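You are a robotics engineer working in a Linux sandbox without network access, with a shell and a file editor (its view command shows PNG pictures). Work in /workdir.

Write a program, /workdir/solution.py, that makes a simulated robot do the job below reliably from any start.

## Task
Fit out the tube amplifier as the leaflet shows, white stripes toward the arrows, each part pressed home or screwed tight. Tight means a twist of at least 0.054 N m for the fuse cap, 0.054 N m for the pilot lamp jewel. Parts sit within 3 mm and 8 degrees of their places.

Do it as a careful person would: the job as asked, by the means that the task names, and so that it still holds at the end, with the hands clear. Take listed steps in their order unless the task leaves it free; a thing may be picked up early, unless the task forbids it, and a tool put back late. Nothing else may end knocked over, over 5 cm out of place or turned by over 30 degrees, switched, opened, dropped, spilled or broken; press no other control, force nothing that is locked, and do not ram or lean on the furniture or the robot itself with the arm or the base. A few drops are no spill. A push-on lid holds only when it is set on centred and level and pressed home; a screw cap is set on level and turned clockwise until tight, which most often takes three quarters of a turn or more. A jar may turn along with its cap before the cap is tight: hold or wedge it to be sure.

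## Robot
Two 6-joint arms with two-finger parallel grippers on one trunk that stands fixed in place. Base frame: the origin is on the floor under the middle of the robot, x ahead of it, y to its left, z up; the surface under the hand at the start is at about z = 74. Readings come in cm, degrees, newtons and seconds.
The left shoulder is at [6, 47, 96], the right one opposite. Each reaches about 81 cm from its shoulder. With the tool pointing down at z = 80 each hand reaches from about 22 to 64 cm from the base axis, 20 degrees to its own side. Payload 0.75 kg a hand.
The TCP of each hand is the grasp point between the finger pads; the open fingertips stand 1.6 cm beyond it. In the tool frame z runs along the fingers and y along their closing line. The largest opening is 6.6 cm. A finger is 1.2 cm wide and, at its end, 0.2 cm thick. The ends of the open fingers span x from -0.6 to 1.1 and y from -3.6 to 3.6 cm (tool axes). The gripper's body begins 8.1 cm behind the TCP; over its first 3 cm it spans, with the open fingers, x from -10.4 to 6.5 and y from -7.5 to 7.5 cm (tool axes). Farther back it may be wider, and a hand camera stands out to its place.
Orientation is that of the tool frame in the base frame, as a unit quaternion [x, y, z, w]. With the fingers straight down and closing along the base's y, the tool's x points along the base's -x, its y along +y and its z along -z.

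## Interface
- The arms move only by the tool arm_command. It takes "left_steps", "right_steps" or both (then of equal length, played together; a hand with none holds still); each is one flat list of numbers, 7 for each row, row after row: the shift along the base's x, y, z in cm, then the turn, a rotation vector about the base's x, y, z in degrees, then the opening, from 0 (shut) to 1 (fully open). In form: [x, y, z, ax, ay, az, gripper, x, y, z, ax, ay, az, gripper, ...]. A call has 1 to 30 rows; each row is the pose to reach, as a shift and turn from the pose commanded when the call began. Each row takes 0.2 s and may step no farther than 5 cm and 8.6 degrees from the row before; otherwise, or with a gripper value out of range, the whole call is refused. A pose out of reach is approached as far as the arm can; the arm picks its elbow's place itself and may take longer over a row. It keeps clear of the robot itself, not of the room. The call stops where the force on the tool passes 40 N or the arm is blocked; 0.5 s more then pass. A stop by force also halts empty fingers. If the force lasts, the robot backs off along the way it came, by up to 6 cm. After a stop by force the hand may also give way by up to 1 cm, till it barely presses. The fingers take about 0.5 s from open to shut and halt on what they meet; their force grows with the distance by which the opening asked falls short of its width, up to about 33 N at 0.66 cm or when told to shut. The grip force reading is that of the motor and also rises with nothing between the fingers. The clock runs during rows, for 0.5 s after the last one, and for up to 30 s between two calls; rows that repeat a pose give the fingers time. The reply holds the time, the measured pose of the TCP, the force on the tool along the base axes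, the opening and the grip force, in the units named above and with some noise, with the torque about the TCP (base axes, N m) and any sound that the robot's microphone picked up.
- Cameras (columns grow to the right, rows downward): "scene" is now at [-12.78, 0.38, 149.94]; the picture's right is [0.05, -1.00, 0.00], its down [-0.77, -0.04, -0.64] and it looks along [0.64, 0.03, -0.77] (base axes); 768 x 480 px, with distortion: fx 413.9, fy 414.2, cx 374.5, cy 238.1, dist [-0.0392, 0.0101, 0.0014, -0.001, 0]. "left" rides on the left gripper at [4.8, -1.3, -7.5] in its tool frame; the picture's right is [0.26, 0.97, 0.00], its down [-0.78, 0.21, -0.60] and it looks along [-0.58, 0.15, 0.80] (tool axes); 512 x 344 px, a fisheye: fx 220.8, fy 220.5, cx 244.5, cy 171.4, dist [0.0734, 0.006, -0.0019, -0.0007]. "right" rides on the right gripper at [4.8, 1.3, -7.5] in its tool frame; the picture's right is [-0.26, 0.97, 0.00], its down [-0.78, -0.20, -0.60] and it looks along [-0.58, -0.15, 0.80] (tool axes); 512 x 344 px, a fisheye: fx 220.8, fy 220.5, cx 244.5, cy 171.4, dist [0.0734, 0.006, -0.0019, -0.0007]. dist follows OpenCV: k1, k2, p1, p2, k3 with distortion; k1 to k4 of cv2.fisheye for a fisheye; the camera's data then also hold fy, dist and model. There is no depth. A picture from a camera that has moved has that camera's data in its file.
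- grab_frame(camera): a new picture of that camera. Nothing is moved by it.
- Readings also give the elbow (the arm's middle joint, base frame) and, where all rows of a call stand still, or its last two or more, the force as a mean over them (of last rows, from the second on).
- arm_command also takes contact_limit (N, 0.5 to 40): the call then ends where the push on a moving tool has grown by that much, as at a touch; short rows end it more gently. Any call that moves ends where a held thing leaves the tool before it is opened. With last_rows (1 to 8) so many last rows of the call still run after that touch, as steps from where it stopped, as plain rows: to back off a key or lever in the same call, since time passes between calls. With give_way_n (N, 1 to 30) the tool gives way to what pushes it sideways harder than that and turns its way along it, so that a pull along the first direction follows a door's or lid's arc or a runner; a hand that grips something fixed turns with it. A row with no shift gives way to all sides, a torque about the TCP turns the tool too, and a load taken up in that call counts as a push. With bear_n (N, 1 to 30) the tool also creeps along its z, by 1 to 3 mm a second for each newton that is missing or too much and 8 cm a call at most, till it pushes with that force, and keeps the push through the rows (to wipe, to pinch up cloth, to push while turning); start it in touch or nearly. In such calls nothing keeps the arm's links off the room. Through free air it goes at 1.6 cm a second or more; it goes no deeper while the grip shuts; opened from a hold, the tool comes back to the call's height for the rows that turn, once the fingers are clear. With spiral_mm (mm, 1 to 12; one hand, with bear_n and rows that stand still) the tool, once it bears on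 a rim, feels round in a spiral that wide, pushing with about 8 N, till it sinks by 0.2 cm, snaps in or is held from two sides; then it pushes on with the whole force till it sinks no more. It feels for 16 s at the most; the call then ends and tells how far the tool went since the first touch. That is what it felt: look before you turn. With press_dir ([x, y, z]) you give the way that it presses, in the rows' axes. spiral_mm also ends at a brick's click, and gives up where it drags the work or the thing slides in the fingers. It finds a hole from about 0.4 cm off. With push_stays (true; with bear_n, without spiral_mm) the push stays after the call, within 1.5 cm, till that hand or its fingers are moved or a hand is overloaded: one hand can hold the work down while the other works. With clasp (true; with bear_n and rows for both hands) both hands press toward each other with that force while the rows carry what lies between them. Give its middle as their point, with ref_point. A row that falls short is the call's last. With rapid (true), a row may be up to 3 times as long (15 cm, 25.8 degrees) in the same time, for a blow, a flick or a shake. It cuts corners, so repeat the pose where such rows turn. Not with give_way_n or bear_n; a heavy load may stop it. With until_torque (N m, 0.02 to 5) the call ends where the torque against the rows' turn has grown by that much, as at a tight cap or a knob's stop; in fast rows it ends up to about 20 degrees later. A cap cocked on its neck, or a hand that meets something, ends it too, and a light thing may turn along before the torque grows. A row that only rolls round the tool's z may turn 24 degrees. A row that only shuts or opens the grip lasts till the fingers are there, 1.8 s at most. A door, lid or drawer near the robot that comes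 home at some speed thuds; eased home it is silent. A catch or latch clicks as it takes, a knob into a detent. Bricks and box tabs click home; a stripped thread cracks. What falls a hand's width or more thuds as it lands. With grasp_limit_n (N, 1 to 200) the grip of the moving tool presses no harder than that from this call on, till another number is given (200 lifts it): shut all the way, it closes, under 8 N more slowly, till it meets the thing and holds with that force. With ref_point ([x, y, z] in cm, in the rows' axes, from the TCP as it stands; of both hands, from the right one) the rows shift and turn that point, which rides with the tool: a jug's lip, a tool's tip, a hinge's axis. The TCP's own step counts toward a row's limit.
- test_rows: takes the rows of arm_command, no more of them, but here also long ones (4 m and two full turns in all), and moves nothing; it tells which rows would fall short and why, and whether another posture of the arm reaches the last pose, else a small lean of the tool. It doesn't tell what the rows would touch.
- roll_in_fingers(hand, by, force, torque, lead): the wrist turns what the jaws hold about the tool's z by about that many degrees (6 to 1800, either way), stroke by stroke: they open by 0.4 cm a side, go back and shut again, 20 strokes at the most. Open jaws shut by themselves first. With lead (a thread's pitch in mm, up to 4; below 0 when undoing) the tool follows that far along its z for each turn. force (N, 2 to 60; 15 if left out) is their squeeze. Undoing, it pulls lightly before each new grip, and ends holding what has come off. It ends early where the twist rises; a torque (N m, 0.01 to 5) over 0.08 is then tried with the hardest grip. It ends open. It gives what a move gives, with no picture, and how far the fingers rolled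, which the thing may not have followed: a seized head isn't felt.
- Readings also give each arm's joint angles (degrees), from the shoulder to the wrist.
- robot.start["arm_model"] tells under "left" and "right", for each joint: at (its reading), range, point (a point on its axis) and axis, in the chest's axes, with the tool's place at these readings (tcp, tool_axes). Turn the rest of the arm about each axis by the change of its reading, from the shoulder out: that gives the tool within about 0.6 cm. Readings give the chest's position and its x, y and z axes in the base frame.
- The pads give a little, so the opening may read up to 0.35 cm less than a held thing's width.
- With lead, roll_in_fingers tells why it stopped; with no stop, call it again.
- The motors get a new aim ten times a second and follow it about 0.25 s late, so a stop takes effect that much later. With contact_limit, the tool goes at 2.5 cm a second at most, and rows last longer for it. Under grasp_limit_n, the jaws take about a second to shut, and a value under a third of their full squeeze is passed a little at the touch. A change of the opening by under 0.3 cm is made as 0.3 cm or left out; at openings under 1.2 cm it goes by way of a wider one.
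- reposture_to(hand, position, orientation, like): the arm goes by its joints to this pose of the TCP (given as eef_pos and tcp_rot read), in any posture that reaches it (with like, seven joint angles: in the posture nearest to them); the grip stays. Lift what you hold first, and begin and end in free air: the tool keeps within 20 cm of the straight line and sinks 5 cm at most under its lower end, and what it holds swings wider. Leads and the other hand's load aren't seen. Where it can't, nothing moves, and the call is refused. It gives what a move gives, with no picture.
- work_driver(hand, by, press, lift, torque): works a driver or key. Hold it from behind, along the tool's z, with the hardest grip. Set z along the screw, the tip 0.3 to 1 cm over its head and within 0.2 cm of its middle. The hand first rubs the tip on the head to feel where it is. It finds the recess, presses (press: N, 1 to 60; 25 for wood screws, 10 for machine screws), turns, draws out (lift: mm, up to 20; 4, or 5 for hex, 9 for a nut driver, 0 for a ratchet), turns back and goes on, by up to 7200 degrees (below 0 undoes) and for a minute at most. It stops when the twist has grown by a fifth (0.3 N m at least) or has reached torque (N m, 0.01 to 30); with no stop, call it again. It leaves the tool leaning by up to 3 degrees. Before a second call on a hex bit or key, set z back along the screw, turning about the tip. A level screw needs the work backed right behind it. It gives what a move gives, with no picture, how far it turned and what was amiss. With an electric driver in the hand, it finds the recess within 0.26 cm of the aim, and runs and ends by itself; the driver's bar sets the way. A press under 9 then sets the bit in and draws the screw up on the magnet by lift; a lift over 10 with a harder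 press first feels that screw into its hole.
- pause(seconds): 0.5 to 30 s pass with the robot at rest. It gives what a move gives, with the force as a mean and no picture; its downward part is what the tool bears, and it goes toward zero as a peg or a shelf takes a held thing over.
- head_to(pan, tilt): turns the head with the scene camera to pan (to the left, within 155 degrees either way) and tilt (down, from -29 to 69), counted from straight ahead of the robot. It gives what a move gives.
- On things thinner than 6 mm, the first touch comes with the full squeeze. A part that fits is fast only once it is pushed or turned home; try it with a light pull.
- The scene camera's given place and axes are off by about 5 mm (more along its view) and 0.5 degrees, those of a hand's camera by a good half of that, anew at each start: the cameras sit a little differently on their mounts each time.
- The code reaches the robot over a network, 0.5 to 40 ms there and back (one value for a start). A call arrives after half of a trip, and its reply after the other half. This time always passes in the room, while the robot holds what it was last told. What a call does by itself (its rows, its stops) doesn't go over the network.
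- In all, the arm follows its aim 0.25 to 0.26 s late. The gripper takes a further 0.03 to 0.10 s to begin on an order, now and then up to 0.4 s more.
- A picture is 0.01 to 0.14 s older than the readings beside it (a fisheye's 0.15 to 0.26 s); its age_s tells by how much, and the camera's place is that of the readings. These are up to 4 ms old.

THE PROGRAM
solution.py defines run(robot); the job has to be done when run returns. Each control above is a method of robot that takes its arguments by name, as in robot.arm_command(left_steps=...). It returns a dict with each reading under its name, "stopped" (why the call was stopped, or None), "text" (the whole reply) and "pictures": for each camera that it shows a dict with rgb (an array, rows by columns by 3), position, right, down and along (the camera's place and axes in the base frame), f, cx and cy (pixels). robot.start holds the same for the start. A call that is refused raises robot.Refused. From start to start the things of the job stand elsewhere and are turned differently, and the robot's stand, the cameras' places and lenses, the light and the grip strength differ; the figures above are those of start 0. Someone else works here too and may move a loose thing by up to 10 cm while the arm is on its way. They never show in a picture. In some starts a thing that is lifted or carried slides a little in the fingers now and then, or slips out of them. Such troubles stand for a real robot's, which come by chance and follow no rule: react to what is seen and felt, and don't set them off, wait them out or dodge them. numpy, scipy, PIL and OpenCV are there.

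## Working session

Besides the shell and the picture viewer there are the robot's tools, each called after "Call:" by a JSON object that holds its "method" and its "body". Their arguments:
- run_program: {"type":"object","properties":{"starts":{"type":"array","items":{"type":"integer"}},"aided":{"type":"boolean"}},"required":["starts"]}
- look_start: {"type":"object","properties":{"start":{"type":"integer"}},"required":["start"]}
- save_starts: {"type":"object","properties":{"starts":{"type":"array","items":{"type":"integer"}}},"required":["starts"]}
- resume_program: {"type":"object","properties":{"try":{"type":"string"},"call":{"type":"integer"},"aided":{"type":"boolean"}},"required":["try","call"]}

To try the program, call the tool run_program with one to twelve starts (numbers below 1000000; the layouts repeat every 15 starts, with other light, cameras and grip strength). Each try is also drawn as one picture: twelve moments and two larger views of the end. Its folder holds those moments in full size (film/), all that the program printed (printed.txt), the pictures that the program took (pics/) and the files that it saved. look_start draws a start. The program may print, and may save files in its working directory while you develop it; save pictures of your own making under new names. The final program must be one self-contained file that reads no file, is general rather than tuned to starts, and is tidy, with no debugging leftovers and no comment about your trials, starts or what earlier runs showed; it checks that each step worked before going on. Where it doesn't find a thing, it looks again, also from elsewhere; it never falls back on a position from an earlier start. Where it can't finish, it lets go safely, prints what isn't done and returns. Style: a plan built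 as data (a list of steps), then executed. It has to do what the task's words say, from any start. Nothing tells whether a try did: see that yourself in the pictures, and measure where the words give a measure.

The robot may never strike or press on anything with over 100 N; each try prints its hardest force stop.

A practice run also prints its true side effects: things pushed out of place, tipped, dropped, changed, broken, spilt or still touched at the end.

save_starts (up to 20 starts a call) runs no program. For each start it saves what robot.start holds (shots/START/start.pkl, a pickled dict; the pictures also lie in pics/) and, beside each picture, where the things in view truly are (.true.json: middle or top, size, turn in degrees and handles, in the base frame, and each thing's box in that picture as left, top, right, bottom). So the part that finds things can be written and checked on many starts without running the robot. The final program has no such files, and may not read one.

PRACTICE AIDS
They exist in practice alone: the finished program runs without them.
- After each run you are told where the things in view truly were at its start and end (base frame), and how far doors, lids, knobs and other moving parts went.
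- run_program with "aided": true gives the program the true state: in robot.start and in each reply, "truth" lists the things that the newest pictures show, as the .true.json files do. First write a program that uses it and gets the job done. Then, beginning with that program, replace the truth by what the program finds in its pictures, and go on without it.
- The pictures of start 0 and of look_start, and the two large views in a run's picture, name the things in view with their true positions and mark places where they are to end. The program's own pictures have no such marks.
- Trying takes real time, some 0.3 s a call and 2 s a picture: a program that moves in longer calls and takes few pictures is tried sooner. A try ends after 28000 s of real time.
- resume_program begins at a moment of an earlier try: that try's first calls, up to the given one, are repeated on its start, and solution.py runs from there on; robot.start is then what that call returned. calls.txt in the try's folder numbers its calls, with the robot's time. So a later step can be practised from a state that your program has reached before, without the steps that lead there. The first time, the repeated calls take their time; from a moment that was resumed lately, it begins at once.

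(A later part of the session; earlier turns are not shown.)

```bash
cd /workdir && cat src/10_base.py src/20_chassis.py
```

```text
"""Fit out the tube amplifier as its leaflet shows.

Lengths are in cm, angles in radians unless a name says otherwise. Poses are 4 x 4 matrices.
"""
import itertools
import re
from dataclasses import dataclass, field

import cv2
import numpy as np
from scipy.optimize import least_squares
from scipy.spatial.transform import Rotation

rad = np.radians
norm = np.linalg.norm
UP = np.array([0.0, 0.0, 1.0])


class Trouble(Exception):
    """A step did not work out."""


# ---------------------------------------------------------------- geometry

def rot_z(angle):
    c, s = np.cos(angle), np.sin(angle)
    return np.array([[c, -s, 0.0], [s, c, 0.0], [0.0, 0.0, 1.0]])


def rot_y(angle):
    c, s = np.cos(angle), np.sin(angle)
    return np.array([[c, 0.0, s], [0.0, 1.0, 0.0], [-s, 0.0, c]])


def rot_vec(vector):
    return cv2.Rodrigues(np.array(vector, float))[0]


def vec_of(matrix):
    return Rotation.from_matrix(matrix).as_rotvec()


def pose(place=(0, 0, 0), turn=None):
    result = np.eye(4)
    result[:3, 3] = place
    if turn is not None:
        result[:3, :3] = turn
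    return result


def inverse(frame):
    return pose(-frame[:3, :3].T @ frame[:3, 3], frame[:3, :3].T)


def apply(frame, points):
    return np.asarray(points, float) @ frame[:3, :3].T + frame[:3, 3]


def nudged(frame, step):
    """The frame shifted by step[:3] and turned about its own origin by step[3:]."""
    return pose(frame[:3, 3] + step[:3], rot_vec(step[3:]) @ frame[:3, :3])


def difference(frame, origin):
    """The step that nudges origin into frame."""
    return np.r_[frame[:3, 3] - origin[:3, 3], vec_of(frame[:3, :3] @ origin[:3, :3].T)]


def raised(frame, height):
    return pose(frame[:3, 3] + height * UP, frame[:3, :3])


def wrap(angle):
    return (angle + np.pi) % (2 * np.pi) - np.pi


def yaw_of(frame):
    return np.arctan2(frame[1, 0], frame[0, 0])


def tool_pose(place, heading, lean=0.0):
    """Fingers down, their tips swung out by lean toward heading; they close across the heading."""
    return pose(place, rot_z(heading) @ rot_y(np.pi - lean))


# ---------------------------------------------------------------- pictures

class Picture:
    """A camera's picture, with the best known pose of that camera (x right, y down, z along)."""

    def __init__(self, data):
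        self.rgb = np.asarray(data["rgb"], np.float32)
        self.gray = self.rgb.mean(axis=2)
        self.focal = np.array([data["f"], data.get("fy", data["f"])])
        self.centre = np.array([data["cx"], data["cy"]])
        self.dist = np.array(data.get("dist", np.zeros(5)), float)
        self.fisheye = data.get("model") == "fisheye"
        axes = np.array([data["right"], data["down"], data["along"]], float).T
        self.pose = pose(data["position"], Rotation.from_matrix(axes).as_matrix())
        self.hands = []

    def project(self, points, camera=None):
        camera = self.pose if camera is None else camera
        local = (np.asarray(points, float) - camera[:3, 3]) @ camera[:3, :3]
        k = self.dist
        if self.fisheye:
            radius = np.maximum(np.hypot(local[..., 0], local[..., 1]), 1e-9)
            angle = np.arctan2(radius, local[..., 2])
            a2 = np.minimum(angle * angle, 2.5)
            bent = angle * (1 + a2 * (k[0] + a2 * (k[1] + a2 * (k[2] + a2 * k[3]))))
            return local[..., :2] * (bent / radius)[..., None] * self.focal + self.centre
        depth = np.maximum(local[..., 2], 1e-3)
        x, y = local[..., 0] / depth, local[..., 1] / depth
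        r2 = np.minimum(x * x + y * y, 4.0)
        radial = 1 + r2 * (k[0] + r2 * (k[1] + r2 * k[4]))
        bent = np.stack([x * radial + 2 * k[2] * x * y + k[3] * (r2 + 2 * x * x),
                         y * radial + 2 * k[3] * x * y + k[2] * (r2 + 2 * y * y)], -1)
        return bent * self.focal + self.centre

    def inside(self, pixels, margin=2):
        height, width = self.gray.shape
        u, v = pixels[..., 0], pixels[..., 1]
        within = (u > margin) & (u < width - 1 - margin) & (v > margin) & (v < height - 1 - margin)
        if self.fisheye:
            within &= np.hypot(u - width / 2, v - height / 2) < 0.485 * width
        return within

    def ray(self, pixel):
        """The direction in which a pixel looks."""
        if self.fisheye:
            bent = (np.asarray(pixel) - self.centre) / self.focal
            angles = np.linspace(0, 1.5, 300)
            angle = np.interp(norm(bent), angles * np.polyval([*self.dist[3::-1], 1], angles ** 2), angles)
            return self.pose[:3, :3] @ np.r_[np.sin(angle) * bent / norm(bent), np.cos(angle)]
        flat = cv2.undistortPoints((np.array([[pixel]], float) - self.centre) / self.focal, np.eye(3), self.dist)
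        return self.pose[:3, :3] @ np.r_[flat.ravel(), 1] / norm(np.r_[flat.ravel(), 1])

    def point_at(self, pixel, height):
        """The point at this height that a pixel shows."""
        ray = self.ray(pixel)
        return self.pose[:3, 3] + ray * (height - self.pose[2, 3]) / ray[2]

    def read(self, pixels, image=None):
        """The image's values at an array of pixel positions."""
        image = self.gray if image is None else image
        grid = pixels.reshape(-1, pixels.shape[-2], 2).astype(np.float32)
        values = cv2.remap(image, grid, None, cv2.INTER_CUBIC, borderMode=cv2.BORDER_REPLICATE)
        return np.maximum(values, 0).reshape(pixels.shape[:-1] + image.shape[2:])


def summit(scores):
    """Where a score map peaks, as (column, row) from its middle, and how high; None at its border."""
    row, col = np.unravel_index(np.argmax(scores), scores.shape)
    if not (0 < row < scores.shape[0] - 1 and 0 < col < scores.shape[1] - 1):
        return None, 0.0
    fine = [(a - c) / (2 * (a - 2 * b + c) - 1e-9)
            for a, b, c in (scores[row, col - 1:col + 2], scores[row - 1:row + 2, col])]
    return np.array([col, row]) + fine - (np.array(scores.shape[::-1]) - 1) / 2, scores[row, col]


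# ---------------------------------------------------------------- the chassis
# Its frame lies in the middle of the top plate: x to the right, y to the back, z up.

TABLE_Z = 74.0
PLATE_Z = TABLE_Z + 5.6
CHASSIS_HALF = (18.0, 11.5)
OCTALS = [(-14.5 + 5.8 * i, 1.0, 1.57) for i in range(6)] + [(12.2, -4.4, 1.57)]
NOVALS = [(x, -4.4, 1.0) for x in (-11.6, -5.8, 0.0)]
FUSE_HOLDER = (5.8, -4.4, 2.1)
SHAFTS = [(x, -8.8, 1.4) for x in (2.5, 8.5, 14.5)]
LAMP = (-15.1, -8.8, 0.8)
MARKS = ([("octal", place) for place in OCTALS] + [("noval", place) for place in NOVALS]
         + [("arrow", (x, y - 2.225, 0)) for x, y, _ in OCTALS]
         + [("arrow", (x, y - 2.03, 0)) for x, y, _ in NOVALS]
         + [("dot", (x + 1.9 * np.sin(a), y + 1.9 * np.cos(a), 0))
            for x, y, _ in SHAFTS for a in rad(27 * np.arange(-5, 6))])
MARK_SCALE = 20


def mark_pattern(kind):
    """How a mark looks from above, at MARK_SCALE pixels a cm."""
    half = round(MARK_SCALE * {"octal": 1.15, "noval": 0.85, "arrow": 0.5, "dot": 0.35}[kind])
    size = 2 * half + 1
    line = (np.arange(4 * size) - (4 * size - 1) / 2) / (4 * MARK_SCALE)
    x, y = np.meshgrid(line, line)

    def holes(circle, radius, degrees):
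        return np.any([np.hypot(x - circle * np.cos(a), y - circle * np.sin(a)) < radius
                       for a in rad(degrees)], axis=0)

    if kind == "octal":
        shade = np.where(np.hypot(x, y) < 1.55, 1.0, 0.4)
        shade[holes(0.87, 0.17, 22.5 + 45 * np.arange(8)) | (np.hypot(x, y) < 0.43)] = 0
        shade[(abs(x) < 0.13) & (y < 0) & (y > -0.55)] = 0
    elif kind == "noval":
        shade = np.where(np.hypot(x, y) < 1.15, 1.0, 0.5)
        shade[holes(0.6, 0.09, 36 * np.arange(1, 10) - 90)] = 0
    elif kind == "arrow":
        shade = (y > -0.3) & (abs(x) < 0.7 * (0.3 - y))
    else:
        shade = np.hypot(x, y) < 0.11
    return cv2.resize(shade.astype(np.float32), (size, size), interpolation=cv2.INTER_AREA)


PATTERNS = {kind: mark_pattern(kind) for kind in ("octal", "noval", "arrow", "dot")}


def match_mark(picture, camera, kind, place, window):
    """How well a mark fits round its place, for a camera posed in the chassis frame; None if unseen."""
    pixels = picture.project(np.array(place) + np.array([[0, 0, 0], [0.1, 0, 0], [0, 0.1, 0]]), camera)
    sharpness = np.linalg.svd(10 * (pixels[1:] - pixels[0]))[1]
    if not picture.inside(pixels[0], 4) or sharpness[1] < (6.0 if kind in ("dot", "noval") else 2.0):
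        return None
    pattern = cv2.GaussianBlur(PATTERNS[kind], (0, 0), 0.8 * MARK_SCALE / np.sqrt(sharpness.prod()),
                               borderType=cv2.BORDER_REPLICATE)
    half = len(pattern) // 2 + round(window * MARK_SCALE)
    line = np.arange(-half, half + 1) / MARK_SCALE
    x, y = np.meshgrid(line, line)
    patch = picture.read(picture.project(np.stack([x, y, 0 * x], -1) + place, camera))
    return cv2.matchTemplate(patch, pattern, cv2.TM_CCOEFF_NORMED)


def slide_onto_marks(picture, camera, window):
    """The camera pose shifted level so that the large marks fit best."""
    votes = np.zeros((2 * round(window * MARK_SCALE) + 1,) * 2, np.float32)
    for kind, place in MARKS:
        scores = match_mark(picture, camera, kind, place, window) if kind in ("octal", "arrow") else None
        if scores is not None:
            slack = np.ones((1 + 2 * round(1.6 * window),) * 2)
            votes += cv2.dilate(np.clip(scores - 0.6, 0, 1), slack) * (2 if kind == "octal" else 1)
    shift, _ = summit(cv2.GaussianBlur(votes, (0, 0), 3))
    return camera if shift is None else nudged(camera, np.r_[-shift / MARK_SCALE, 0, 0, 0, 0])


@dataclass
class Fix:
    """A camera's pose in the chassis frame, as the marks in one picture give it."""
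    camera: np.ndarray
    information: np.ndarray
    marks: int


def fix_on_chassis(picture, guess, spread, turn_spread, search=0.0, others=()):
    """Locate a camera by the marks on the chassis, from a guess that is good to about the spreads."""
    camera = slide_onto_marks(picture, guess, search) if search else guess
    guess = camera
    hidden = hidden_by(picture, apply(picture.pose @ inverse(guess), [place for _, place in MARKS]), others)
    prior = np.r_[[1 / spread] * 3, [1 / turn_spread] * 3]
    for window in (0.9, 0.5, 0.3, 0.25) if turn_spread > rad(1) else (0.4, 0.25):
        places, pixels, large = [], [], 0
        for kind, place in itertools.compress(MARKS, ~hidden):
            if kind in ("noval", "dot") and window > 0.4:
                continue
            scores = match_mark(picture, camera, kind, place, window)
            shift, score = (None, 0) if scores is None else summit(scores)
            if score > (0.8 if kind == "dot" else 0.77):
                places.append(place)
                pixels.append(picture.project(place + np.r_[shift / MARK_SCALE, 0], camera))
                large += kind != "dot"
        if len(places) < 4 or large < 2:
            return None

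        def misfit(step):
            seen = picture.project(places, nudged(guess, step)) - pixels
            return np.r_[seen.ravel() / 0.25, step * prior]

        fit = least_squares(misfit, difference(camera, guess), loss="soft_l1", x_scale=1 / prior)
        camera = nudged(guess, fit.x)
    good = norm(fit.fun[:-6].reshape(-1, 2), axis=1) < 3
    if good.sum() < max(4, 0.6 * len(good)):
        return None
    return Fix(camera, fit.jac.T @ fit.jac, int(good.sum()))


def plan_view(picture, height, corner, size, step):
    """The picture as it lies on a level plane; rows run along x, columns along y."""
    x, y = np.meshgrid(*[corner[i] + step * np.arange(round(size[i] / step)) for i in (0, 1)], indexing="ij")
    return picture.read(picture.project(np.stack([x, y, height + 0 * x], -1)), picture.rgb)


def find_chassis(picture):
    """The chassis pose, from the pattern of its white sockets in the scene picture; None if unseen."""
    corner, step = np.array([20.0, -45.0]), 0.25
    light = np.log(plan_view(picture, PLATE_Z + 1.3, corner, (70, 90), step).min(axis=2) + 15)
    blobs = np.clip(cv2.GaussianBlur(light, (0, 0), 0.8 / step) - cv2.GaussianBlur(light, (0, 0), 2 / step), -1, 0.3)
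    frame, score = best_placing([(blobs, place) for place in OCTALS + NOVALS], corner, step, rad(np.arange(0, 360, 2)))
    if score < 0.12:
        return None
    frame = raised(frame, PLATE_Z)
    fix = fix_on_chassis(picture, inverse(frame) @ picture.pose, 0.7, rad(1.1))
    if fix is None:
        return None
    found = picture.pose @ inverse(fix.camera)
    return pose([*picture.point_at(picture.project(found[:3, 3]), PLATE_Z)[:2], PLATE_Z], rot_z(yaw_of(found)))


def best_placing(members, corner, step, yaws):
    """The level pose at which a pattern of places, each with its own score map, has the best mean score."""
    best = (None, -np.inf)
    for yaw in yaws:
        total = 0
        for scores, place in members:
            rows, columns = rot_z(yaw)[:2, :2] @ place[:2] / step
            total = total + cv2.warpAffine(scores, np.array([[1, 0, -columns], [0, 1, -rows]]), scores.shape[::-1])
        peak = np.unravel_index(np.argmax(total), total.shape)
        if total[peak] / len(members) > best[1]:
            best = pose([*(corner + step * np.array(peak)), 0], rot_z(yaw)), total[peak] / len(members)
    return best
```

```bash
cd /workdir && cat src/25_parts.py src/30_arm.py
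```

```text
# ---------------------------------------------------------------- the parts
# A part's frame lies at its foot, z along its axis; its stripe faces -y.

@dataclass(eq=False)
class Kind:
    """A kind of part. Outlines and rings are lists of (radius, height over the foot)."""
    name: str
    hull: list  # its outline
    rings: list  # the circles that show as edges
    solids: list  # the outlines of what is opaque; None if all of it is
    probe: tuple  # log-colour weights, and points on and beside it: (across, away, up) as a camera sees it
    stand: float  # the height of its foot before it is fitted
    grips: tuple  # the heights at which it may be gripped
    rim: float  # the height of its foot over the top plate where it first meets its seat,
    home: float  # and where it is home
    clarity: float  # how well its edges fit in a good picture
    stripe: tuple = None  # radius, lower and upper end, and the log-colour weights that bring it out
    fastening: str = "snap"
    let_go: float = 0.0  # how far over home the fingers leave it
    lean: float = rad(20)  # the lean of the hand that suits it best

    @property
    def height(self):
        return self.hull[-1][1]

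    @property
    def radius(self):
        return max(radius for radius, _ in self.hull)

    def radius_at(self, height):
        radii, heights = np.array(self.hull).T
        return np.interp(height, heights + 1e-6 * np.arange(len(heights)), radii)


def circle(radius, height, count=8):
    angles = 2 * np.pi * np.arange(count) / count
    return [(radius * np.cos(angle), radius * np.sin(angle), height) for angle in angles]


def blob(weights, radius, clear, height):
    return weights, circle(radius, height, 4) + [(0, 0, height)], circle(clear, height)


def column(weights, radius, clear, heights):
    on = [(x, 0, z) for x in (-radius, radius) for z in heights]
    return weights, on, [(x, 0, heights[0]) for x in (-clear, clear)] + [(x, -clear, heights[0] - 1) for x in (-1, 1)]


def disc(radius, height):
    return [(radius, height - 0.03), (radius, height)]


DARK, BLUE, PALE, RED = (-1, 0, 0), (-1, 0, 0.6), (0, 0, 1), (1, -1, 0)
POWER = Kind(
    "power tube", [(1.62, 1.4), (1.62, 3.32), (1.55, 3.32), (1.55, 9.7), (0.94, 10.52), (0, 10.9)],
    [(1.62, 1.4), (1.62, 3.32), (1.26, 4.82), (1.26, 8.94), (1.55, 9.7), (0.94, 10.52)],
    [[(1.62, 1.4), (1.62, 3.32)], [(0.65, 4.82), (0.65, 8.94)], disc(1.26, 4.82), disc(1.26, 8.94),
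     [(1.55, 9.7), (0.94, 10.52), (0, 10.9)]],
    column(DARK, 0.8, 2.5, (2, 3, 9.5)), stand=74.8, grips=(6.5, 8.3), rim=1.57, home=0.2, clarity=0.6,
    stripe=(1.63, 1.7, 3.0, (0.3, 0.3, 0)))
RECTIFIER = Kind(
    "rectifier", [(1.62, 1.4), (1.62, 3.35), (1.42, 3.35), (2.22, 7.85), (2.1, 8.5), (1.45, 10.2), (1.45, 11.55),
                  (1.05, 12.2), (0, 12.4)],
    [(1.62, 1.4), (1.62, 3.35), (1.2, 5.78), (1.2, 9.8), (1.45, 11.55), (1.05, 12.2)],
    [[(1.62, 1.4), (1.62, 3.35)], [(1.05, 5.78), (1.05, 9.8)], disc(1.2, 9.8), [(1.45, 11.55), (1.05, 12.2), (0, 12.4)]],
    column((0, -1, 0), 0.8, 2.6, (2, 3, 8)), stand=74.8, grips=(10.7,), rim=1.57, home=0.2, clarity=0.65,
    stripe=(1.63, 1.7, 3.0, (0, 0.4, 0.4)))
CAPACITOR = Kind(
    "capacitor", [(1.62, 1.4), (1.62, 3.3), (1.72, 3.3), (1.72, 8.85), (0, 8.9)],
    [(1.62, 1.4), (1.72, 3.3), (1.72, 8.85)], None,
    column(BLUE, 0.9, 2.6, (2, 5, 8.5)), stand=74.8, grips=(5.8, 7.4), rim=1.57, home=0.2, clarity=0.7,
    stripe=(1.72, 1.7, 7.0, (0.7, 0, 0)))
PREAMP = Kind(
    "preamp tube", [(1.03, 0.7), (1.03, 4.91), (0.8, 5.45), (0, 5.6)],
    [(1.03, 0.7), (0.84, 2.12), (0.84, 4.09), (1.03, 4.91), (0.8, 5.45)],
    [[(0.45, 2.12), (0.45, 4.09)], disc(0.84, 2.12), disc(0.84, 4.09), [(1.03, 4.91), (0.8, 5.45), (0, 5.6)]],
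    column(DARK, 0.3, 1.8, (2, 3, 4)), stand=75.5, grips=(3.6,), rim=1.0, home=0.3, clarity=0.52,
    stripe=(1.05, 0.9, 2.0, (-1.5, 0, 1.5)))
FUSE = Kind(
    "fuse", [(0.29, 0), (0.29, 3.25)], [(0.29, 0), (0.29, 0.72), (0.29, 2.5), (0.29, 3.25)], None,
    blob(DARK, 0.1, 1.3, 2.0), stand=74.4, grips=(2.85,), rim=2.1, home=0.0, clarity=0.65, fastening="loose",
    let_go=0.6)
FUSE_CAP = Kind(
    "fuse cap", [(1.0, 0), (1.0, 2.3), (0.87, 2.52)], [(1.0, 0), (0.87, 2.52)], None,
    (DARK, circle(0.6, 0.7, 4) + circle(0.6, 2.2, 4), circle(2.3, 1.3)), stand=TABLE_Z, grips=(1.4,), rim=2.1, home=1.0, clarity=0.75,
    fastening="screw", lean=0.0)
SHIELD = Kind(
    "shield", [(1.36, 0), (1.36, 6.0), (1.21, 6.4)], [(1.36, 0), (1.21, 6.4), (0.6, 6.4)], None,
    (PALE, circle(0.9, 6.35), [(0, 0, 6.35)] * 2 + circle(2.1, 6.35)),
    stand=TABLE_Z, grips=(4.6,), rim=5.9, home=0.0, clarity=0.82)
JEWEL = Kind(
    "jewel", [(1.1, 0), (1.1, 0.9), (0.83, 1.15), (0.65, 1.5), (0.35, 1.8), (0, 1.92)],
    [(1.1, 0), (1.1, 0.9), (0.83, 1.15), (0.65, 1.5)], None,
    blob(RED, 0.35, 1.8, 1.45), stand=TABLE_Z, grips=(0.85,), rim=0.8, home=0.15, clarity=0.62, fastening="screw", lean=0.0)
KNOB = Kind(
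    "knob", [(1.56, 0), (1.56, 0.27), (1.18, 0.48), (1.1, 2.04)], [(1.56, 0), (1.56, 0.27), (1.18, 0.48), (1.1, 2.04)],
    None, (PALE, circle(0.6, 2.0), circle(1.8, 2.0)[:5] + circle(3.0, 2.0)[5:]),
    stand=TABLE_Z, grips=(1.45,), rim=1.4, home=0.2, clarity=0.85)
LOOSE_PARTS = {SHIELD: 3, KNOB: 3, FUSE_CAP: 1, JEWEL: 1}
RACK_Z = TABLE_Z + 2.2
RACKS = [((9.0, 8.5), [(POWER, (-6.4, 5.8)), (POWER, (0, 5.8)), (POWER, (6.4, 5.8)), (POWER, (-6.4, -0.2)),
                       (PREAMP, (0, -0.2)), (PREAMP, (6.4, -0.2)), (PREAMP, (6.4, -5.8))]),
         ((9.0, 5.4), [(CAPACITOR, (-6.5, 2.6)), (RECTIFIER, (0.3, 2.6)), (CAPACITOR, (6.5, 2.6)),
                       (FUSE, (-3.1, -3.1))])]


def probe_map(picture, probe, stand, corner, size, step):
    """How well a probe stands out at each place of a level grid; rows run along x, columns along y."""
    weights, on, beside = probe
    shade = cv2.GaussianBlur(np.log(picture.rgb + 12) @ np.array(weights, np.float32), (0, 0), 0.6)
    x, y = np.meshgrid(*[corner[i] + step * np.arange(round(size[i] / step)) for i in (0, 1)], indexing="ij")
    places = np.stack([x, y, stand + 0 * x], -1)
    away = (places - picture.pose[:3, 3]) * [1, 1, 0]
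    away /= norm(away, axis=-1, keepdims=True) + 1e-9
    across = np.cross(away, UP)
    pixels = [picture.project(places + a * across + b * away + c * UP) for a, b, c in on + beside]
    values = np.array([picture.read(where, shade + 20) for where in pixels])
    scores = values[:len(on)].mean(axis=0) - np.sort(values[len(on):], axis=0)[-2]
    return np.where(picture.inside(pixels[0], 4), scores, -1).astype(np.float32)


def peaks(scores, corner, step, least, apart=2.2):
    """The places where a score map peaks over least, best first."""
    scores, found = scores.copy(), []
    while scores.max() > least and len(found) < 30:
        row, col = np.unravel_index(np.argmax(scores), scores.shape)
        found.append((corner + step * np.array([row, col]), scores[row, col]))
        cv2.circle(scores, (int(col), int(row)), round(apart / step), -9, -1)
    return found


def within(outline, points, margin=0.0):
    """Which points lie inside the body of revolution with this outline."""
    radii, heights = np.array(outline).T
    radius = np.interp(points[..., 2], heights + 1e-6 * np.arange(len(heights)), radii, left=-9, right=-9)
    return np.hypot(points[..., 0], points[..., 1]) < radius + margin


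def edges_of(kind, eye, length=0.55):
    """Short pieces of a part's edges as seen from eye (in the part's frame): an array of 4 points each."""
    bearing, away = np.arctan2(eye[1], eye[0]), np.hypot(eye[0], eye[1])
    inner = (np.arange(4) + 0.5) / 4
    pieces = []
    for radius, height in kind.rings:
        count = max(6, 2 * round(np.pi * radius / length))
        angle = bearing + 2 * np.pi * (np.arange(count)[:, None] + inner) / count
        pieces += list(np.stack([radius * np.cos(angle), radius * np.sin(angle), height + 0 * angle], -1))
    for (r0, z0), (r1, z1) in zip(kind.hull, kind.hull[1:]):
        cosine = (r0 + (r1 - r0) / (z1 - z0) * (eye[2] - z0)) / away if z1 - z0 > 0.2 else 1
        if abs(cosine) < 0.95:
            count = max(1, round((z1 - z0) / (1.5 * length)))
            share = (np.arange(count)[:, None] + inner) / count
            radius, height = r0 + share * (r1 - r0), z0 + share * (z1 - z0)
            for angle in bearing + np.arccos(cosine) * np.array([-1, 1]):
                pieces += list(np.stack([radius * np.cos(angle), radius * np.sin(angle), height], -1))
    pieces = np.array(pieces)
    ends = pieces[:, [0, 3]]
    sight = (eye - ends) / norm(eye - ends, axis=-1, keepdims=True)
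    rays = ends[:, :, None] + sight[:, :, None] * (0.1 * np.arange(1, 13) ** 1.7)[:, None]
    hidden = np.any([within(solid, rays, -0.03) for solid in kind.solids or [kind.hull]], axis=(0, 2, 3))
    return pieces[~hidden]


FINGER_SECTIONS = [(1.6, -0.15, 0.85, 0.0, 0.2), (0.0, -0.8, 1.2, 0.1, 1.0), (-2.0, -1.6, 1.7, 0.3, 1.7),
                   (-4.0, -2.4, 2.1, 0.55, 2.4), (-5.7, -3.0, 2.5, 0.75, 2.8)]


def finger_points(opening):
    """The corners of each of the two fingers in the tool frame; a section lists z and the spans in x and y."""
    one = np.array([(x, opening / 2 + y, z) for z, x0, x1, y0, y1 in FINGER_SECTIONS
                    for x in (x0, x1) for y in (y0, y1)])
    return one, one * [1, -1, 1]


def behind_fingers(picture, points, tool, opening):
    """Which points may be hidden by the fingers of a hand."""
    pixels, hidden = picture.project(points), np.zeros(points.shape[:-1], bool)
    for finger in finger_points(opening):
        corners = apply(tool, finger)
        mask = np.zeros(picture.gray.shape, np.uint8)
        shape = cv2.convexHull(np.clip(picture.project(corners), -2000, 2000).round().astype(np.int32))
        cv2.fillConvexPoly(mask, shape, 1)
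        cv2.polylines(mask, [shape], True, 1, 3)
        columns, rows = np.clip(np.round(pixels), 0, np.array(mask.shape[::-1]) - 1).astype(int).T
        nearest = norm(corners - picture.pose[:3, 3], axis=1).min()
        hidden |= (mask[rows, columns].T > 0) & (norm(points - picture.pose[:3, 3], axis=-1) > nearest)
    return hidden


EDGE_STEP = 0.5


def edge_evidence(picture, pieces, reach):
    """For pieces of edge: the normals in the picture, and how likely an edge is at each offset along them."""
    pixels = picture.project(pieces)
    along = pixels[:, -1] - pixels[:, 0]
    normals = along[:, ::-1] * [1, -1] / (norm(along, axis=1, keepdims=True) + 1e-9)
    offsets = EDGE_STEP * np.arange(-round(reach / EDGE_STEP) - 3, round(reach / EDGE_STEP) + 4)
    colours = picture.read(pixels[:, :, None] + normals[:, None, None] * offsets[:, None], picture.rgb).mean(axis=1)
    slope = norm(colours[:, 4:] - colours[:, :-4], axis=2)
    before, here, after = slope[:, :-2], slope[:, 1:-1], slope[:, 2:]
    peak = (here > before) & (here >= after)
    place = offsets[3:-3] + EDGE_STEP * np.where(peak, (before - after) / (2 * (before - 2 * here + after) - 1e-6), 0)
    strength = np.where(peak, here ** 2 / (here ** 2 + 14.0 ** 2), 0)
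    return normals, place, strength


def fit_part(kind, guess, pictures, freedom, others=(), floor=0.0):
    """Fit a part's edges to pictures. freedom lists the steps (6 numbers each) by which the guess may be off.

    Returns the pose, how well the edges fit (0 to 1), and the covariance of the steps' sizes.
    """
    freedom, amounts = np.array(freedom, float), np.zeros(len(freedom))
    random = np.random.default_rng(0)
    for stage in range(3):
        frame, shifts, places, strengths = nudged(guess, amounts @ freedom), [], [], []
        for picture in pictures:
            local = edges_of(kind, apply(inverse(frame), picture.pose[:3, 3]))
            pieces = apply(frame, local)
            seen = (picture.inside(picture.project(pieces), 3) & (pieces[..., 2] > floor)
                    & ~hidden_by(picture, pieces, others))
            local, pieces = local[seen.all(axis=1)], pieces[seen.all(axis=1)]
            if len(pieces) >= 4:
                middles = local.mean(axis=1)
                moves = np.array([picture.project(apply(nudged(frame, 0.01 * step), middles))
                                  - picture.project(apply(frame, middles)) for step in freedom]) / 0.01
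                reach = 2.5 * norm(moves, axis=(0, 2)).max() + 2 if stage == 0 else 3
                normals, place, strength = edge_evidence(picture, pieces, min(reach, 40))
                shifts.append(np.sum(moves * normals, axis=2).T)
                places.append(place), strengths.append(strength)
        if not shifts:
            return guess, 0.0, np.eye(len(freedom))
        width = max(place.shape[1] for place in places)
        place, strength = (np.vstack([np.pad(a, ((0, 0), (0, width - a.shape[1]))) for a in arrays])
                           for arrays in (places, strengths))
        shift, change = np.vstack(shifts), np.zeros(len(freedom))
        if stage == 0:
            change = best_of_many(shift, place, strength, random)
        for blur in (1.0, 0.8, 0.6, 0.6):
            misses = place - (shift @ change)[:, None]
            shares = strength * np.exp(-0.5 * (misses / blur) ** 2)
            weights = shares.sum(axis=1) / (shares.sum(axis=1) + 0.15) / 0.6 ** 2
            pull = np.sum(shares * misses, axis=1) / (shares.sum(axis=1) + 1e-9)
            information = (shift.T * weights) @ shift + np.eye(len(freedom))
            change += np.linalg.solve(information, shift.T @ (weights * pull) - amounts - change)
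        amounts += change
    return nudged(guess, amounts @ freedom), shares.max(axis=1).mean(), np.linalg.inv(information)


def best_of_many(shift, place, strength, random):
    """The sizes of the steps at which most edge pieces meet an edge, by ever finer random search."""
    offsets = np.arange(-45, 45.1, EDGE_STEP)
    trials, scatter = np.zeros((1, shift.shape[1])), np.eye(shift.shape[1]) * 1.2
    order = np.argsort(-strength, axis=1)[:, :16]
    place, strength = np.take_along_axis(place, order, 1), np.take_along_axis(strength, order, 1)
    coarse = max(1.0, 0.2 * np.median(norm(shift, axis=1)))
    for blur in np.geomspace(coarse, 0.7, 4):
        likely = np.max(strength[..., None] * np.exp(-0.5 * ((place[..., None] - offsets) / blur) ** 2), axis=1)
        trials = np.vstack([trials, trials[random.integers(len(trials), size=2500)]
                            + random.normal(size=(2500, len(scatter))) @ scatter.T])
        index = np.clip(np.round((trials @ shift.T - offsets[0]) / EDGE_STEP), 0, len(offsets) - 1).astype(int)
        scores = likely[np.arange(len(shift)), index].sum(axis=1) - 0.4 * np.sum(trials ** 2, axis=1)
        trials = trials[np.argsort(-scores)[:40]]
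        scatter = np.linalg.cholesky(np.linalg.inv(shift.T @ shift / len(shift) / (0.5 * blur) ** 2
                                                   + 6 * np.eye(len(scatter))))
    return trials[0]


def level_freedom(spread):
    return spread * np.eye(6)[:2]
< truncated lines 271-301 >
...st + 4].min() < -8:
        return 0.0, np.inf, 0.0
    middle = np.average(aside[near], weights=shares)
    spread = norm(eye - [0, 0, low]) / picture.focal[0] * 0.4 / radius / np.cos(middle)
    return wrap(angles[0, 0] - aside[0] + middle + np.pi / 2), spread, scores[best]


def hidden_by(picture, points, others):
    """Which points may be hidden by fingers or by other parts."""
    hidden = np.zeros(points.shape[:-1], bool)
    for tool, opening in picture.hands:
        hidden |= behind_fingers(picture, points, tool, opening)
    for other in others:
        local, eye = apply(inverse(other.frame), points), apply(inverse(other.frame), picture.pose[:3, 3])
        way = eye - local
        share = -np.sum(local[..., :2] * way[..., :2], axis=-1) / np.sum(way[..., :2] ** 2, axis=-1)
        for slack in np.array([-0.7, 0, 0.7]) * other.kind.radius / np.hypot(eye[0], eye[1]):
            hidden |= within(other.kind.hull, local + np.clip(share + slack, 0, 1)[..., None] * way, 0.1)
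    return hidden


# ---------------------------------------------------------------- the arms

SHOULDERS = {"left": np.array([6.0, 47.0, 96.0]), "right": np.array([6.0, -47.0, 96.0])}
UPPER_ARM, FOREARM, HAND = np.array([6.0, 0.0, 30.0]), 30.0, 20.0
FULL_OPENING = 6.6
JOINT_LOW = rad([-170, -100, 22, -170, -100, -170])
JOINT_HIGH = rad([170, 68, 170, 170, 120, 170])
JITTER_ONWARD = rad([0.04, 0.08, 0.15, 0.14, 0.14, 0.2])
JITTER_BACK = rad([0.06, 0.25, 0.27, 0.18, 0.18, 0.25])
STIFFNESS = np.array([180.0, 265.0, 330.0, 50.0, 95.0, 20.0])
ERROR_SPREAD = np.r_[rad([1.5, 1, 1, 3, 3, 4]), [0.15] * 3, rad([0.3, 0.3]), [0.45] * 3, rad([0.3] * 3)]
VIEW_NOISE = np.r_[[0.04] * 3, rad([0.08, 0.12, 0.08])]


def forward(joints):
    """The tool's pose from the shoulder, for waist, shoulder, elbow, roll, pitch and tool roll."""
    upper = rot_z(joints[0]) @ rot_y(joints[1])
    fore = upper @ rot_y(joints[2])
    turn = fore @ rot_z(joints[3]) @ rot_y(joints[4]) @ rot_z(joints[5])
    return pose(upper @ UPPER_ARM + FOREARM * fore[:, 2] + HAND * turn[:, 2], turn)


def backward(tool):
    """The joints for a tool pose from the shoulder, elbow up and wrist bent down; None out of reach."""
    wrist = tool[:3, 3] - HAND * tool[:3, 2]
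    span, upper = norm(wrist), norm(UPPER_ARM)
    if not 8 < span < upper + FOREARM:
        return None
    crook = np.arctan2(UPPER_ARM[0], UPPER_ARM[2])
    bend = np.arccos((span ** 2 - upper ** 2 - FOREARM ** 2) / (2 * upper * FOREARM))
    waist = np.arctan2(wrist[1], wrist[0])
    shoulder = (np.arccos(wrist[2] / span) - crook
                - np.arctan2(FOREARM * np.sin(bend), upper + FOREARM * np.cos(bend)))
    rest = (rot_z(waist) @ rot_y(shoulder + bend + crook)).T @ tool[:3, :3]
    return np.array([waist, shoulder, bend + crook, np.arctan2(rest[1, 2], rest[0, 2]),
                     np.arccos(np.clip(rest[2, 2], -1, 1)), np.arctan2(rest[2, 1], -rest[2, 0])])


def lead(joints, way):
    """How far the aims have to lead joints that move this way (+1, -1, or 0 to rest): sag and friction."""
    upper = rot_y(joints[1])
    fore = upper @ rot_y(joints[2])
    on_elbow = 0.65 * fore[0, 2] + 0.25 * (fore @ rot_z(joints[3]) @ rot_y(joints[4]))[0, 2]
    on_shoulder = on_elbow + (upper @ UPPER_ARM)[0] / FOREARM
    sag = np.array([0, 0.03 + 1.07 * on_shoulder, 0.73 * on_elbow - 0.13, 0, 0.07, 0])
    friction = np.array([0.13, 0.38 + 0.59 * on_shoulder, 0.25 + 0.25 * on_elbow, 0.13, 0.19, 0.15])
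    return rad(way * friction - sag)


class Arm:
    """One arm. Its poses are true ones: the readings corrected by what the calibration found.

    errors holds the joints' offsets, the shoulder's shift and tilt, and the camera's shift and turn.
    aim holds the joints that are commanded, way the direction in which each was driven last.
    """

    def __init__(self, robot, side):
        self.robot, self.side = robot, side
        self.sign = 1 if side == "left" else -1
        self.errors = np.zeros(len(ERROR_SPREAD))
        self.sounds = []
        self.take(robot.start)
        self.aim, self.way, self.grip = self.joints.copy(), np.zeros(6), FULL_OPENING
        self.mount = inverse(self.read_pose) @ Picture(robot.start["pictures"][side]).pose

    def take(self, reply):
        """Keep this arm's readings from a reply."""
        self.reply = reply
        self.read_pose = pose(reply[self.side + "_eef_pos"],
                              Rotation.from_quat(reply[self.side + "_tcp_rot"]).as_matrix())
        self.joints = backward(pose(-SHOULDERS[self.side]) @ self.read_pose)
        if self.joints is None:
            self.joints = rad(np.delete(reply[self.side + "_joint angles"], 2))
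            self.joints[[0, 3, 5]] *= -self.sign
        self.opening = reply[self.side + "_opening"]
        self.force = np.array(reply[self.side + "_wrist_force"])
        self.sounds += re.findall(r"heard: (.*)", reply["text"])

    def shoulder(self, errors):
        return pose(SHOULDERS[self.side] + errors[6:9], rot_vec([*errors[9:11], 0]))

    def tool_at(self, joints, errors=None):
        errors = self.errors if errors is None else errors
        return self.shoulder(errors) @ forward(joints + errors[:6])

    def camera_in_tool(self, errors=None):
        return nudged(self.mount, (self.errors if errors is None else errors)[11:])

    @property
    def tool(self):
        return self.tool_at(self.joints)

    def joints_for(self, tool):
        """The joint readings at which the tool has this pose; None where it can't."""
        joints = backward(inverse(self.shoulder(self.errors)) @ tool)
        if joints is None:
            return None
        joints -= self.errors[:6]
        return joints if np.all((joints > JOINT_LOW) & (joints < JOINT_HIGH)) else None

    def effect(self, point):
        """How a point that rides with the tool shifts and turns with each joint."""
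        here = self.tool @ pose(point)
        return np.array([difference(self.tool_at(self.joints + 1e-4 * axis) @ pose(point), here) / 1e-4
                         for axis in np.eye(6)]).T

    def look(self):
        """A new picture of the hand's camera, posed by the arm's model."""
        picture = Picture(self.robot.grab_frame(camera=self.side)["pictures"][self.side])
        picture.joints, picture.tool, picture.opening = self.joints, self.tool, self.opening
        picture.pose = picture.tool @ self.camera_in_tool()
        picture.hands = [(picture.tool, picture.opening)]
        return picture

    def swing_to(self, joints):
        """Go by the joints through free air. This also pins down which pose is commanded."""
        self.aim, self.way = joints + lead(joints, 0), np.zeros(6)
        tool, like = forward(self.aim), np.degrees(self.aim)
        like[[0, 3, 5]] *= -self.sign
        self.take(self.robot.reposture_to(
            hand=self.side, position=(tool[:3, 3] + SHOULDERS[self.side]).tolist(),
            orientation=Rotation.from_matrix(tool[:3, :3]).as_quat().tolist(), like=np.insert(like, 2, 0).tolist()))

    def send(self, aims, rest=0, grip=None, pace=4.5, **options):
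        """Drive through a list of joint aims, then rest for so many rows; False if that is cut short."""
        if grip is not None:
            self.grip = grip
        rows = []
        for start, aim in zip([self.aim, *aims], aims):
            for count in itertools.count(1):
                between = np.linspace(start, aim, count + 1)
                steps = np.array([difference(forward(b), forward(a)) for a, b in zip(between, between[1:])])
                if norm(steps[:, :3], axis=1).max() < pace and norm(steps[:, 3:], axis=1).max() < rad(8):
                    break
            rows += list(between[1:])
        rows += rows[-1:] * rest
        for first in range(0, len(rows), 30):
            origin, numbers = forward(self.aim), []
            for self.aim in rows[first:first + 30]:
                step = difference(forward(self.aim), origin)
                numbers += [*step[:3], *np.degrees(step[3:]), np.clip(self.grip / FULL_OPENING, 0, 1)]
            self.take(self.robot.arm_command(**{self.side + "_steps": [float(v) for v in numbers]}, **options))
            if self.reply["stopped"]:
                self.aim, self.way = self.joints.copy(), np.zeros(6)
                return False
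        return True

    def set_grip(self, opening, **options):
        return self.send([self.aim], 3, opening, **options)

    def relax(self):
        """Command the pose that the arm is in, so that it neither pushes nor creeps."""
        self.way = np.zeros(6)
        return self.send([self.joints + lead(self.joints, 0)], 1, pace=1.5)

    def line_to(self, *tools, pace=3.0, rest=1, grip=None):
        """Move the tool in straight lines through these poses, by about pace cm a row."""
        path, last = [], self.tool
        for tool in tools:
            step = difference(tool, last)
            count = int(max(norm(step[:3]) / pace, norm(step[3:]) / rad(min(6.5, 6 * pace)))) + 1
            path += [self.joints_for(nudged(last, step * (i + 1) / count)) for i in range(count)]
            last = tool
        if path[-1] is None:
            raise Trouble(f"the {self.side} arm can't reach there")
        return self.follow([joints for joints in path if joints is not None], rest, grip, gently=pace < 1.5)

    def follow(self, path, rest=1, grip=None, gently=False):
        """Drive the joints along a path; gently, the slack of their friction is taken up first."""
        aims = []
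        for before, joints in zip([self.joints, *path], path):
            self.way = np.clip((joints - before) / rad(0.03), -1, 1)
            if gently and not aims:
                aims += [before + lead(before, 0.8 * self.way)] * 2
            aims.append(joints + lead(joints, self.way))
        return self.send(aims, rest, grip)

    def step_toward(self, tool, point, across, height):
        """One step that puts a point of the tool in place while as few joints as can be have to break loose."""
        weights = 1 / np.r_[across, across, height, rad([1.2] * 3)]
        wanted = difference(tool @ pose(point), self.tool @ pose(point)) * weights
        effect = self.effect(point) * weights[:, None]
        best = (np.inf, None)
        for chosen in itertools.product((False, True), repeat=6):
            chosen, change = np.array(chosen), np.zeros(6)
            if chosen.any():
                part = effect[:, chosen]
                change[chosen] = np.linalg.solve(part.T @ part + np.eye(chosen.sum()) / rad(3) ** 2, part.T @ wanted)
                jitter = norm(effect, axis=0) * np.where(change * self.way > 0, JITTER_ONWARD, JITTER_BACK)
                cost = np.sum((effect @ change - wanted) ** 2) + 0.7 * np.sum(jitter[chosen] ** 2)
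                best = min(best, (cost, change), key=lambda entry: entry[0])
        change = best[1]
        onward, way = change * self.way >= 0, np.where(change == 0, self.way, np.sign(change))
        onward &= (change == 0) | (abs(self.way) == 1)
        self.way = way
        return self.send([np.where(onward, self.aim, self.joints + lead(self.joints, way)) + change], 2)

    def settle(self, tool, point, across=0.07, height=0.35, tries=6):
        """Creep up on a tool pose till a point that rides with the tool is within the tolerances."""
        for attempt in range(tries):
            off = apply(self.tool, point) - apply(tool, point)
            if (norm(off[:2]) < across * (1 + 0.15 * attempt) and abs(off[2]) < height
                    and norm(difference(self.tool, tool)[3:]) < rad(1.8)):
                break
            self.step_toward(tool, point, across, height)

    def height_over(self, tool, point):
        return apply(self.tool, point)[2] - apply(tool, point)[2]

    def lower(self, tool, point, free, step=0.35):
        """Lower a point along the plumb line to its place, or till it is stopped; tells how high it is left.

        It is steered closely only while it is more than free over its place; below, what it meets may guide it.
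        """
        stalls = 0
        height = self.height_over(tool, point)
        while height > 0.1 and stalls < 2:
            drop = min(step, height)
            aside = apply(self.tool, point) - apply(raised(tool, height), point)
            aside *= min(1.0, 0.2 / (norm(aside) + 1e-9)) if height < free else 0.0
            if not self.step_toward(pose(aside) @ raised(tool, height - drop), point, 0.06, 0.1):
                stalls = 2
            before, height = height, self.height_over(tool, point)
            stalls = stalls + 1 if before - height < 0.3 * drop else 0
        return height

    def heard(self, *words):
        return any(word in sound for sound in self.sounds for word in words)

    def press(self, point, force, step=5.0):
        """Push a point of the tool straight down, ever harder up to force (N) or till something snaps in."""
        upright = self.tool
        weights = 1 / np.r_[[0.05] * 3, rad([0.5] * 3)]
        effect = self.effect(point)
        follow = np.linalg.solve((effect.T * weights ** 2) @ effect + np.eye(6) / rad(4) ** 2, effect.T * weights ** 2)
        strain = -0.01 * effect[2] / STIFFNESS
        trim = lead(self.joints, np.sign(np.round(-follow[:, 2], 3)))
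        for newtons in np.arange(step, force + 0.1, step):
            if self.heard("snap", "click"):
                break
            sunk = raised(upright, self.height_over(upright, point))
            change = follow @ difference(sunk @ pose(point), self.tool @ pose(point))
            trim += 0.6 * change * [1, 0, 0, 1, 1, 0]
            if not self.send([self.joints + change + trim + newtons * strain], 2, pace=0.6):
                break
        self.relax()


def calibrate(views, chassis):
    """Fit the arms' errors and the chassis pose to views of the chassis: (arm, joints, fix) each."""
    arms = list(dict.fromkeys(view[0] for view in views))
    size = len(ERROR_SPREAD)
    weights = [np.linalg.cholesky(np.linalg.inv(np.linalg.inv(fix.information) + np.diag(VIEW_NOISE ** 2))).T
               for _, _, fix in views]

    def unpack(values):
        errors = {arm: values[3 + i * size:3 + (i + 1) * size] * ERROR_SPREAD for i, arm in enumerate(arms)}
        return errors, nudged(chassis, [values[0], values[1], 0, 0, 0, rad(1.5) * values[2]])

    def misfit(values):
        errors, frame = unpack(values)
        mounts = {arm: arm.camera_in_tool(errors[arm]) for arm in arms}
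        return np.concatenate([values] + [
            weight @ difference(inverse(frame) @ arm.tool_at(joints, errors[arm]) @ mounts[arm], fix.camera)
            for weight, (arm, joints, fix) in zip(weights, views)])

    start = np.concatenate([np.zeros(3)] + [arm.errors / ERROR_SPREAD for arm in arms])
    errors, frame = unpack(least_squares(misfit, start, loss="soft_l1", f_scale=2.5, ftol=1e-4).x)
    for arm in arms:
        arm.errors = errors[arm]
    return frame
```

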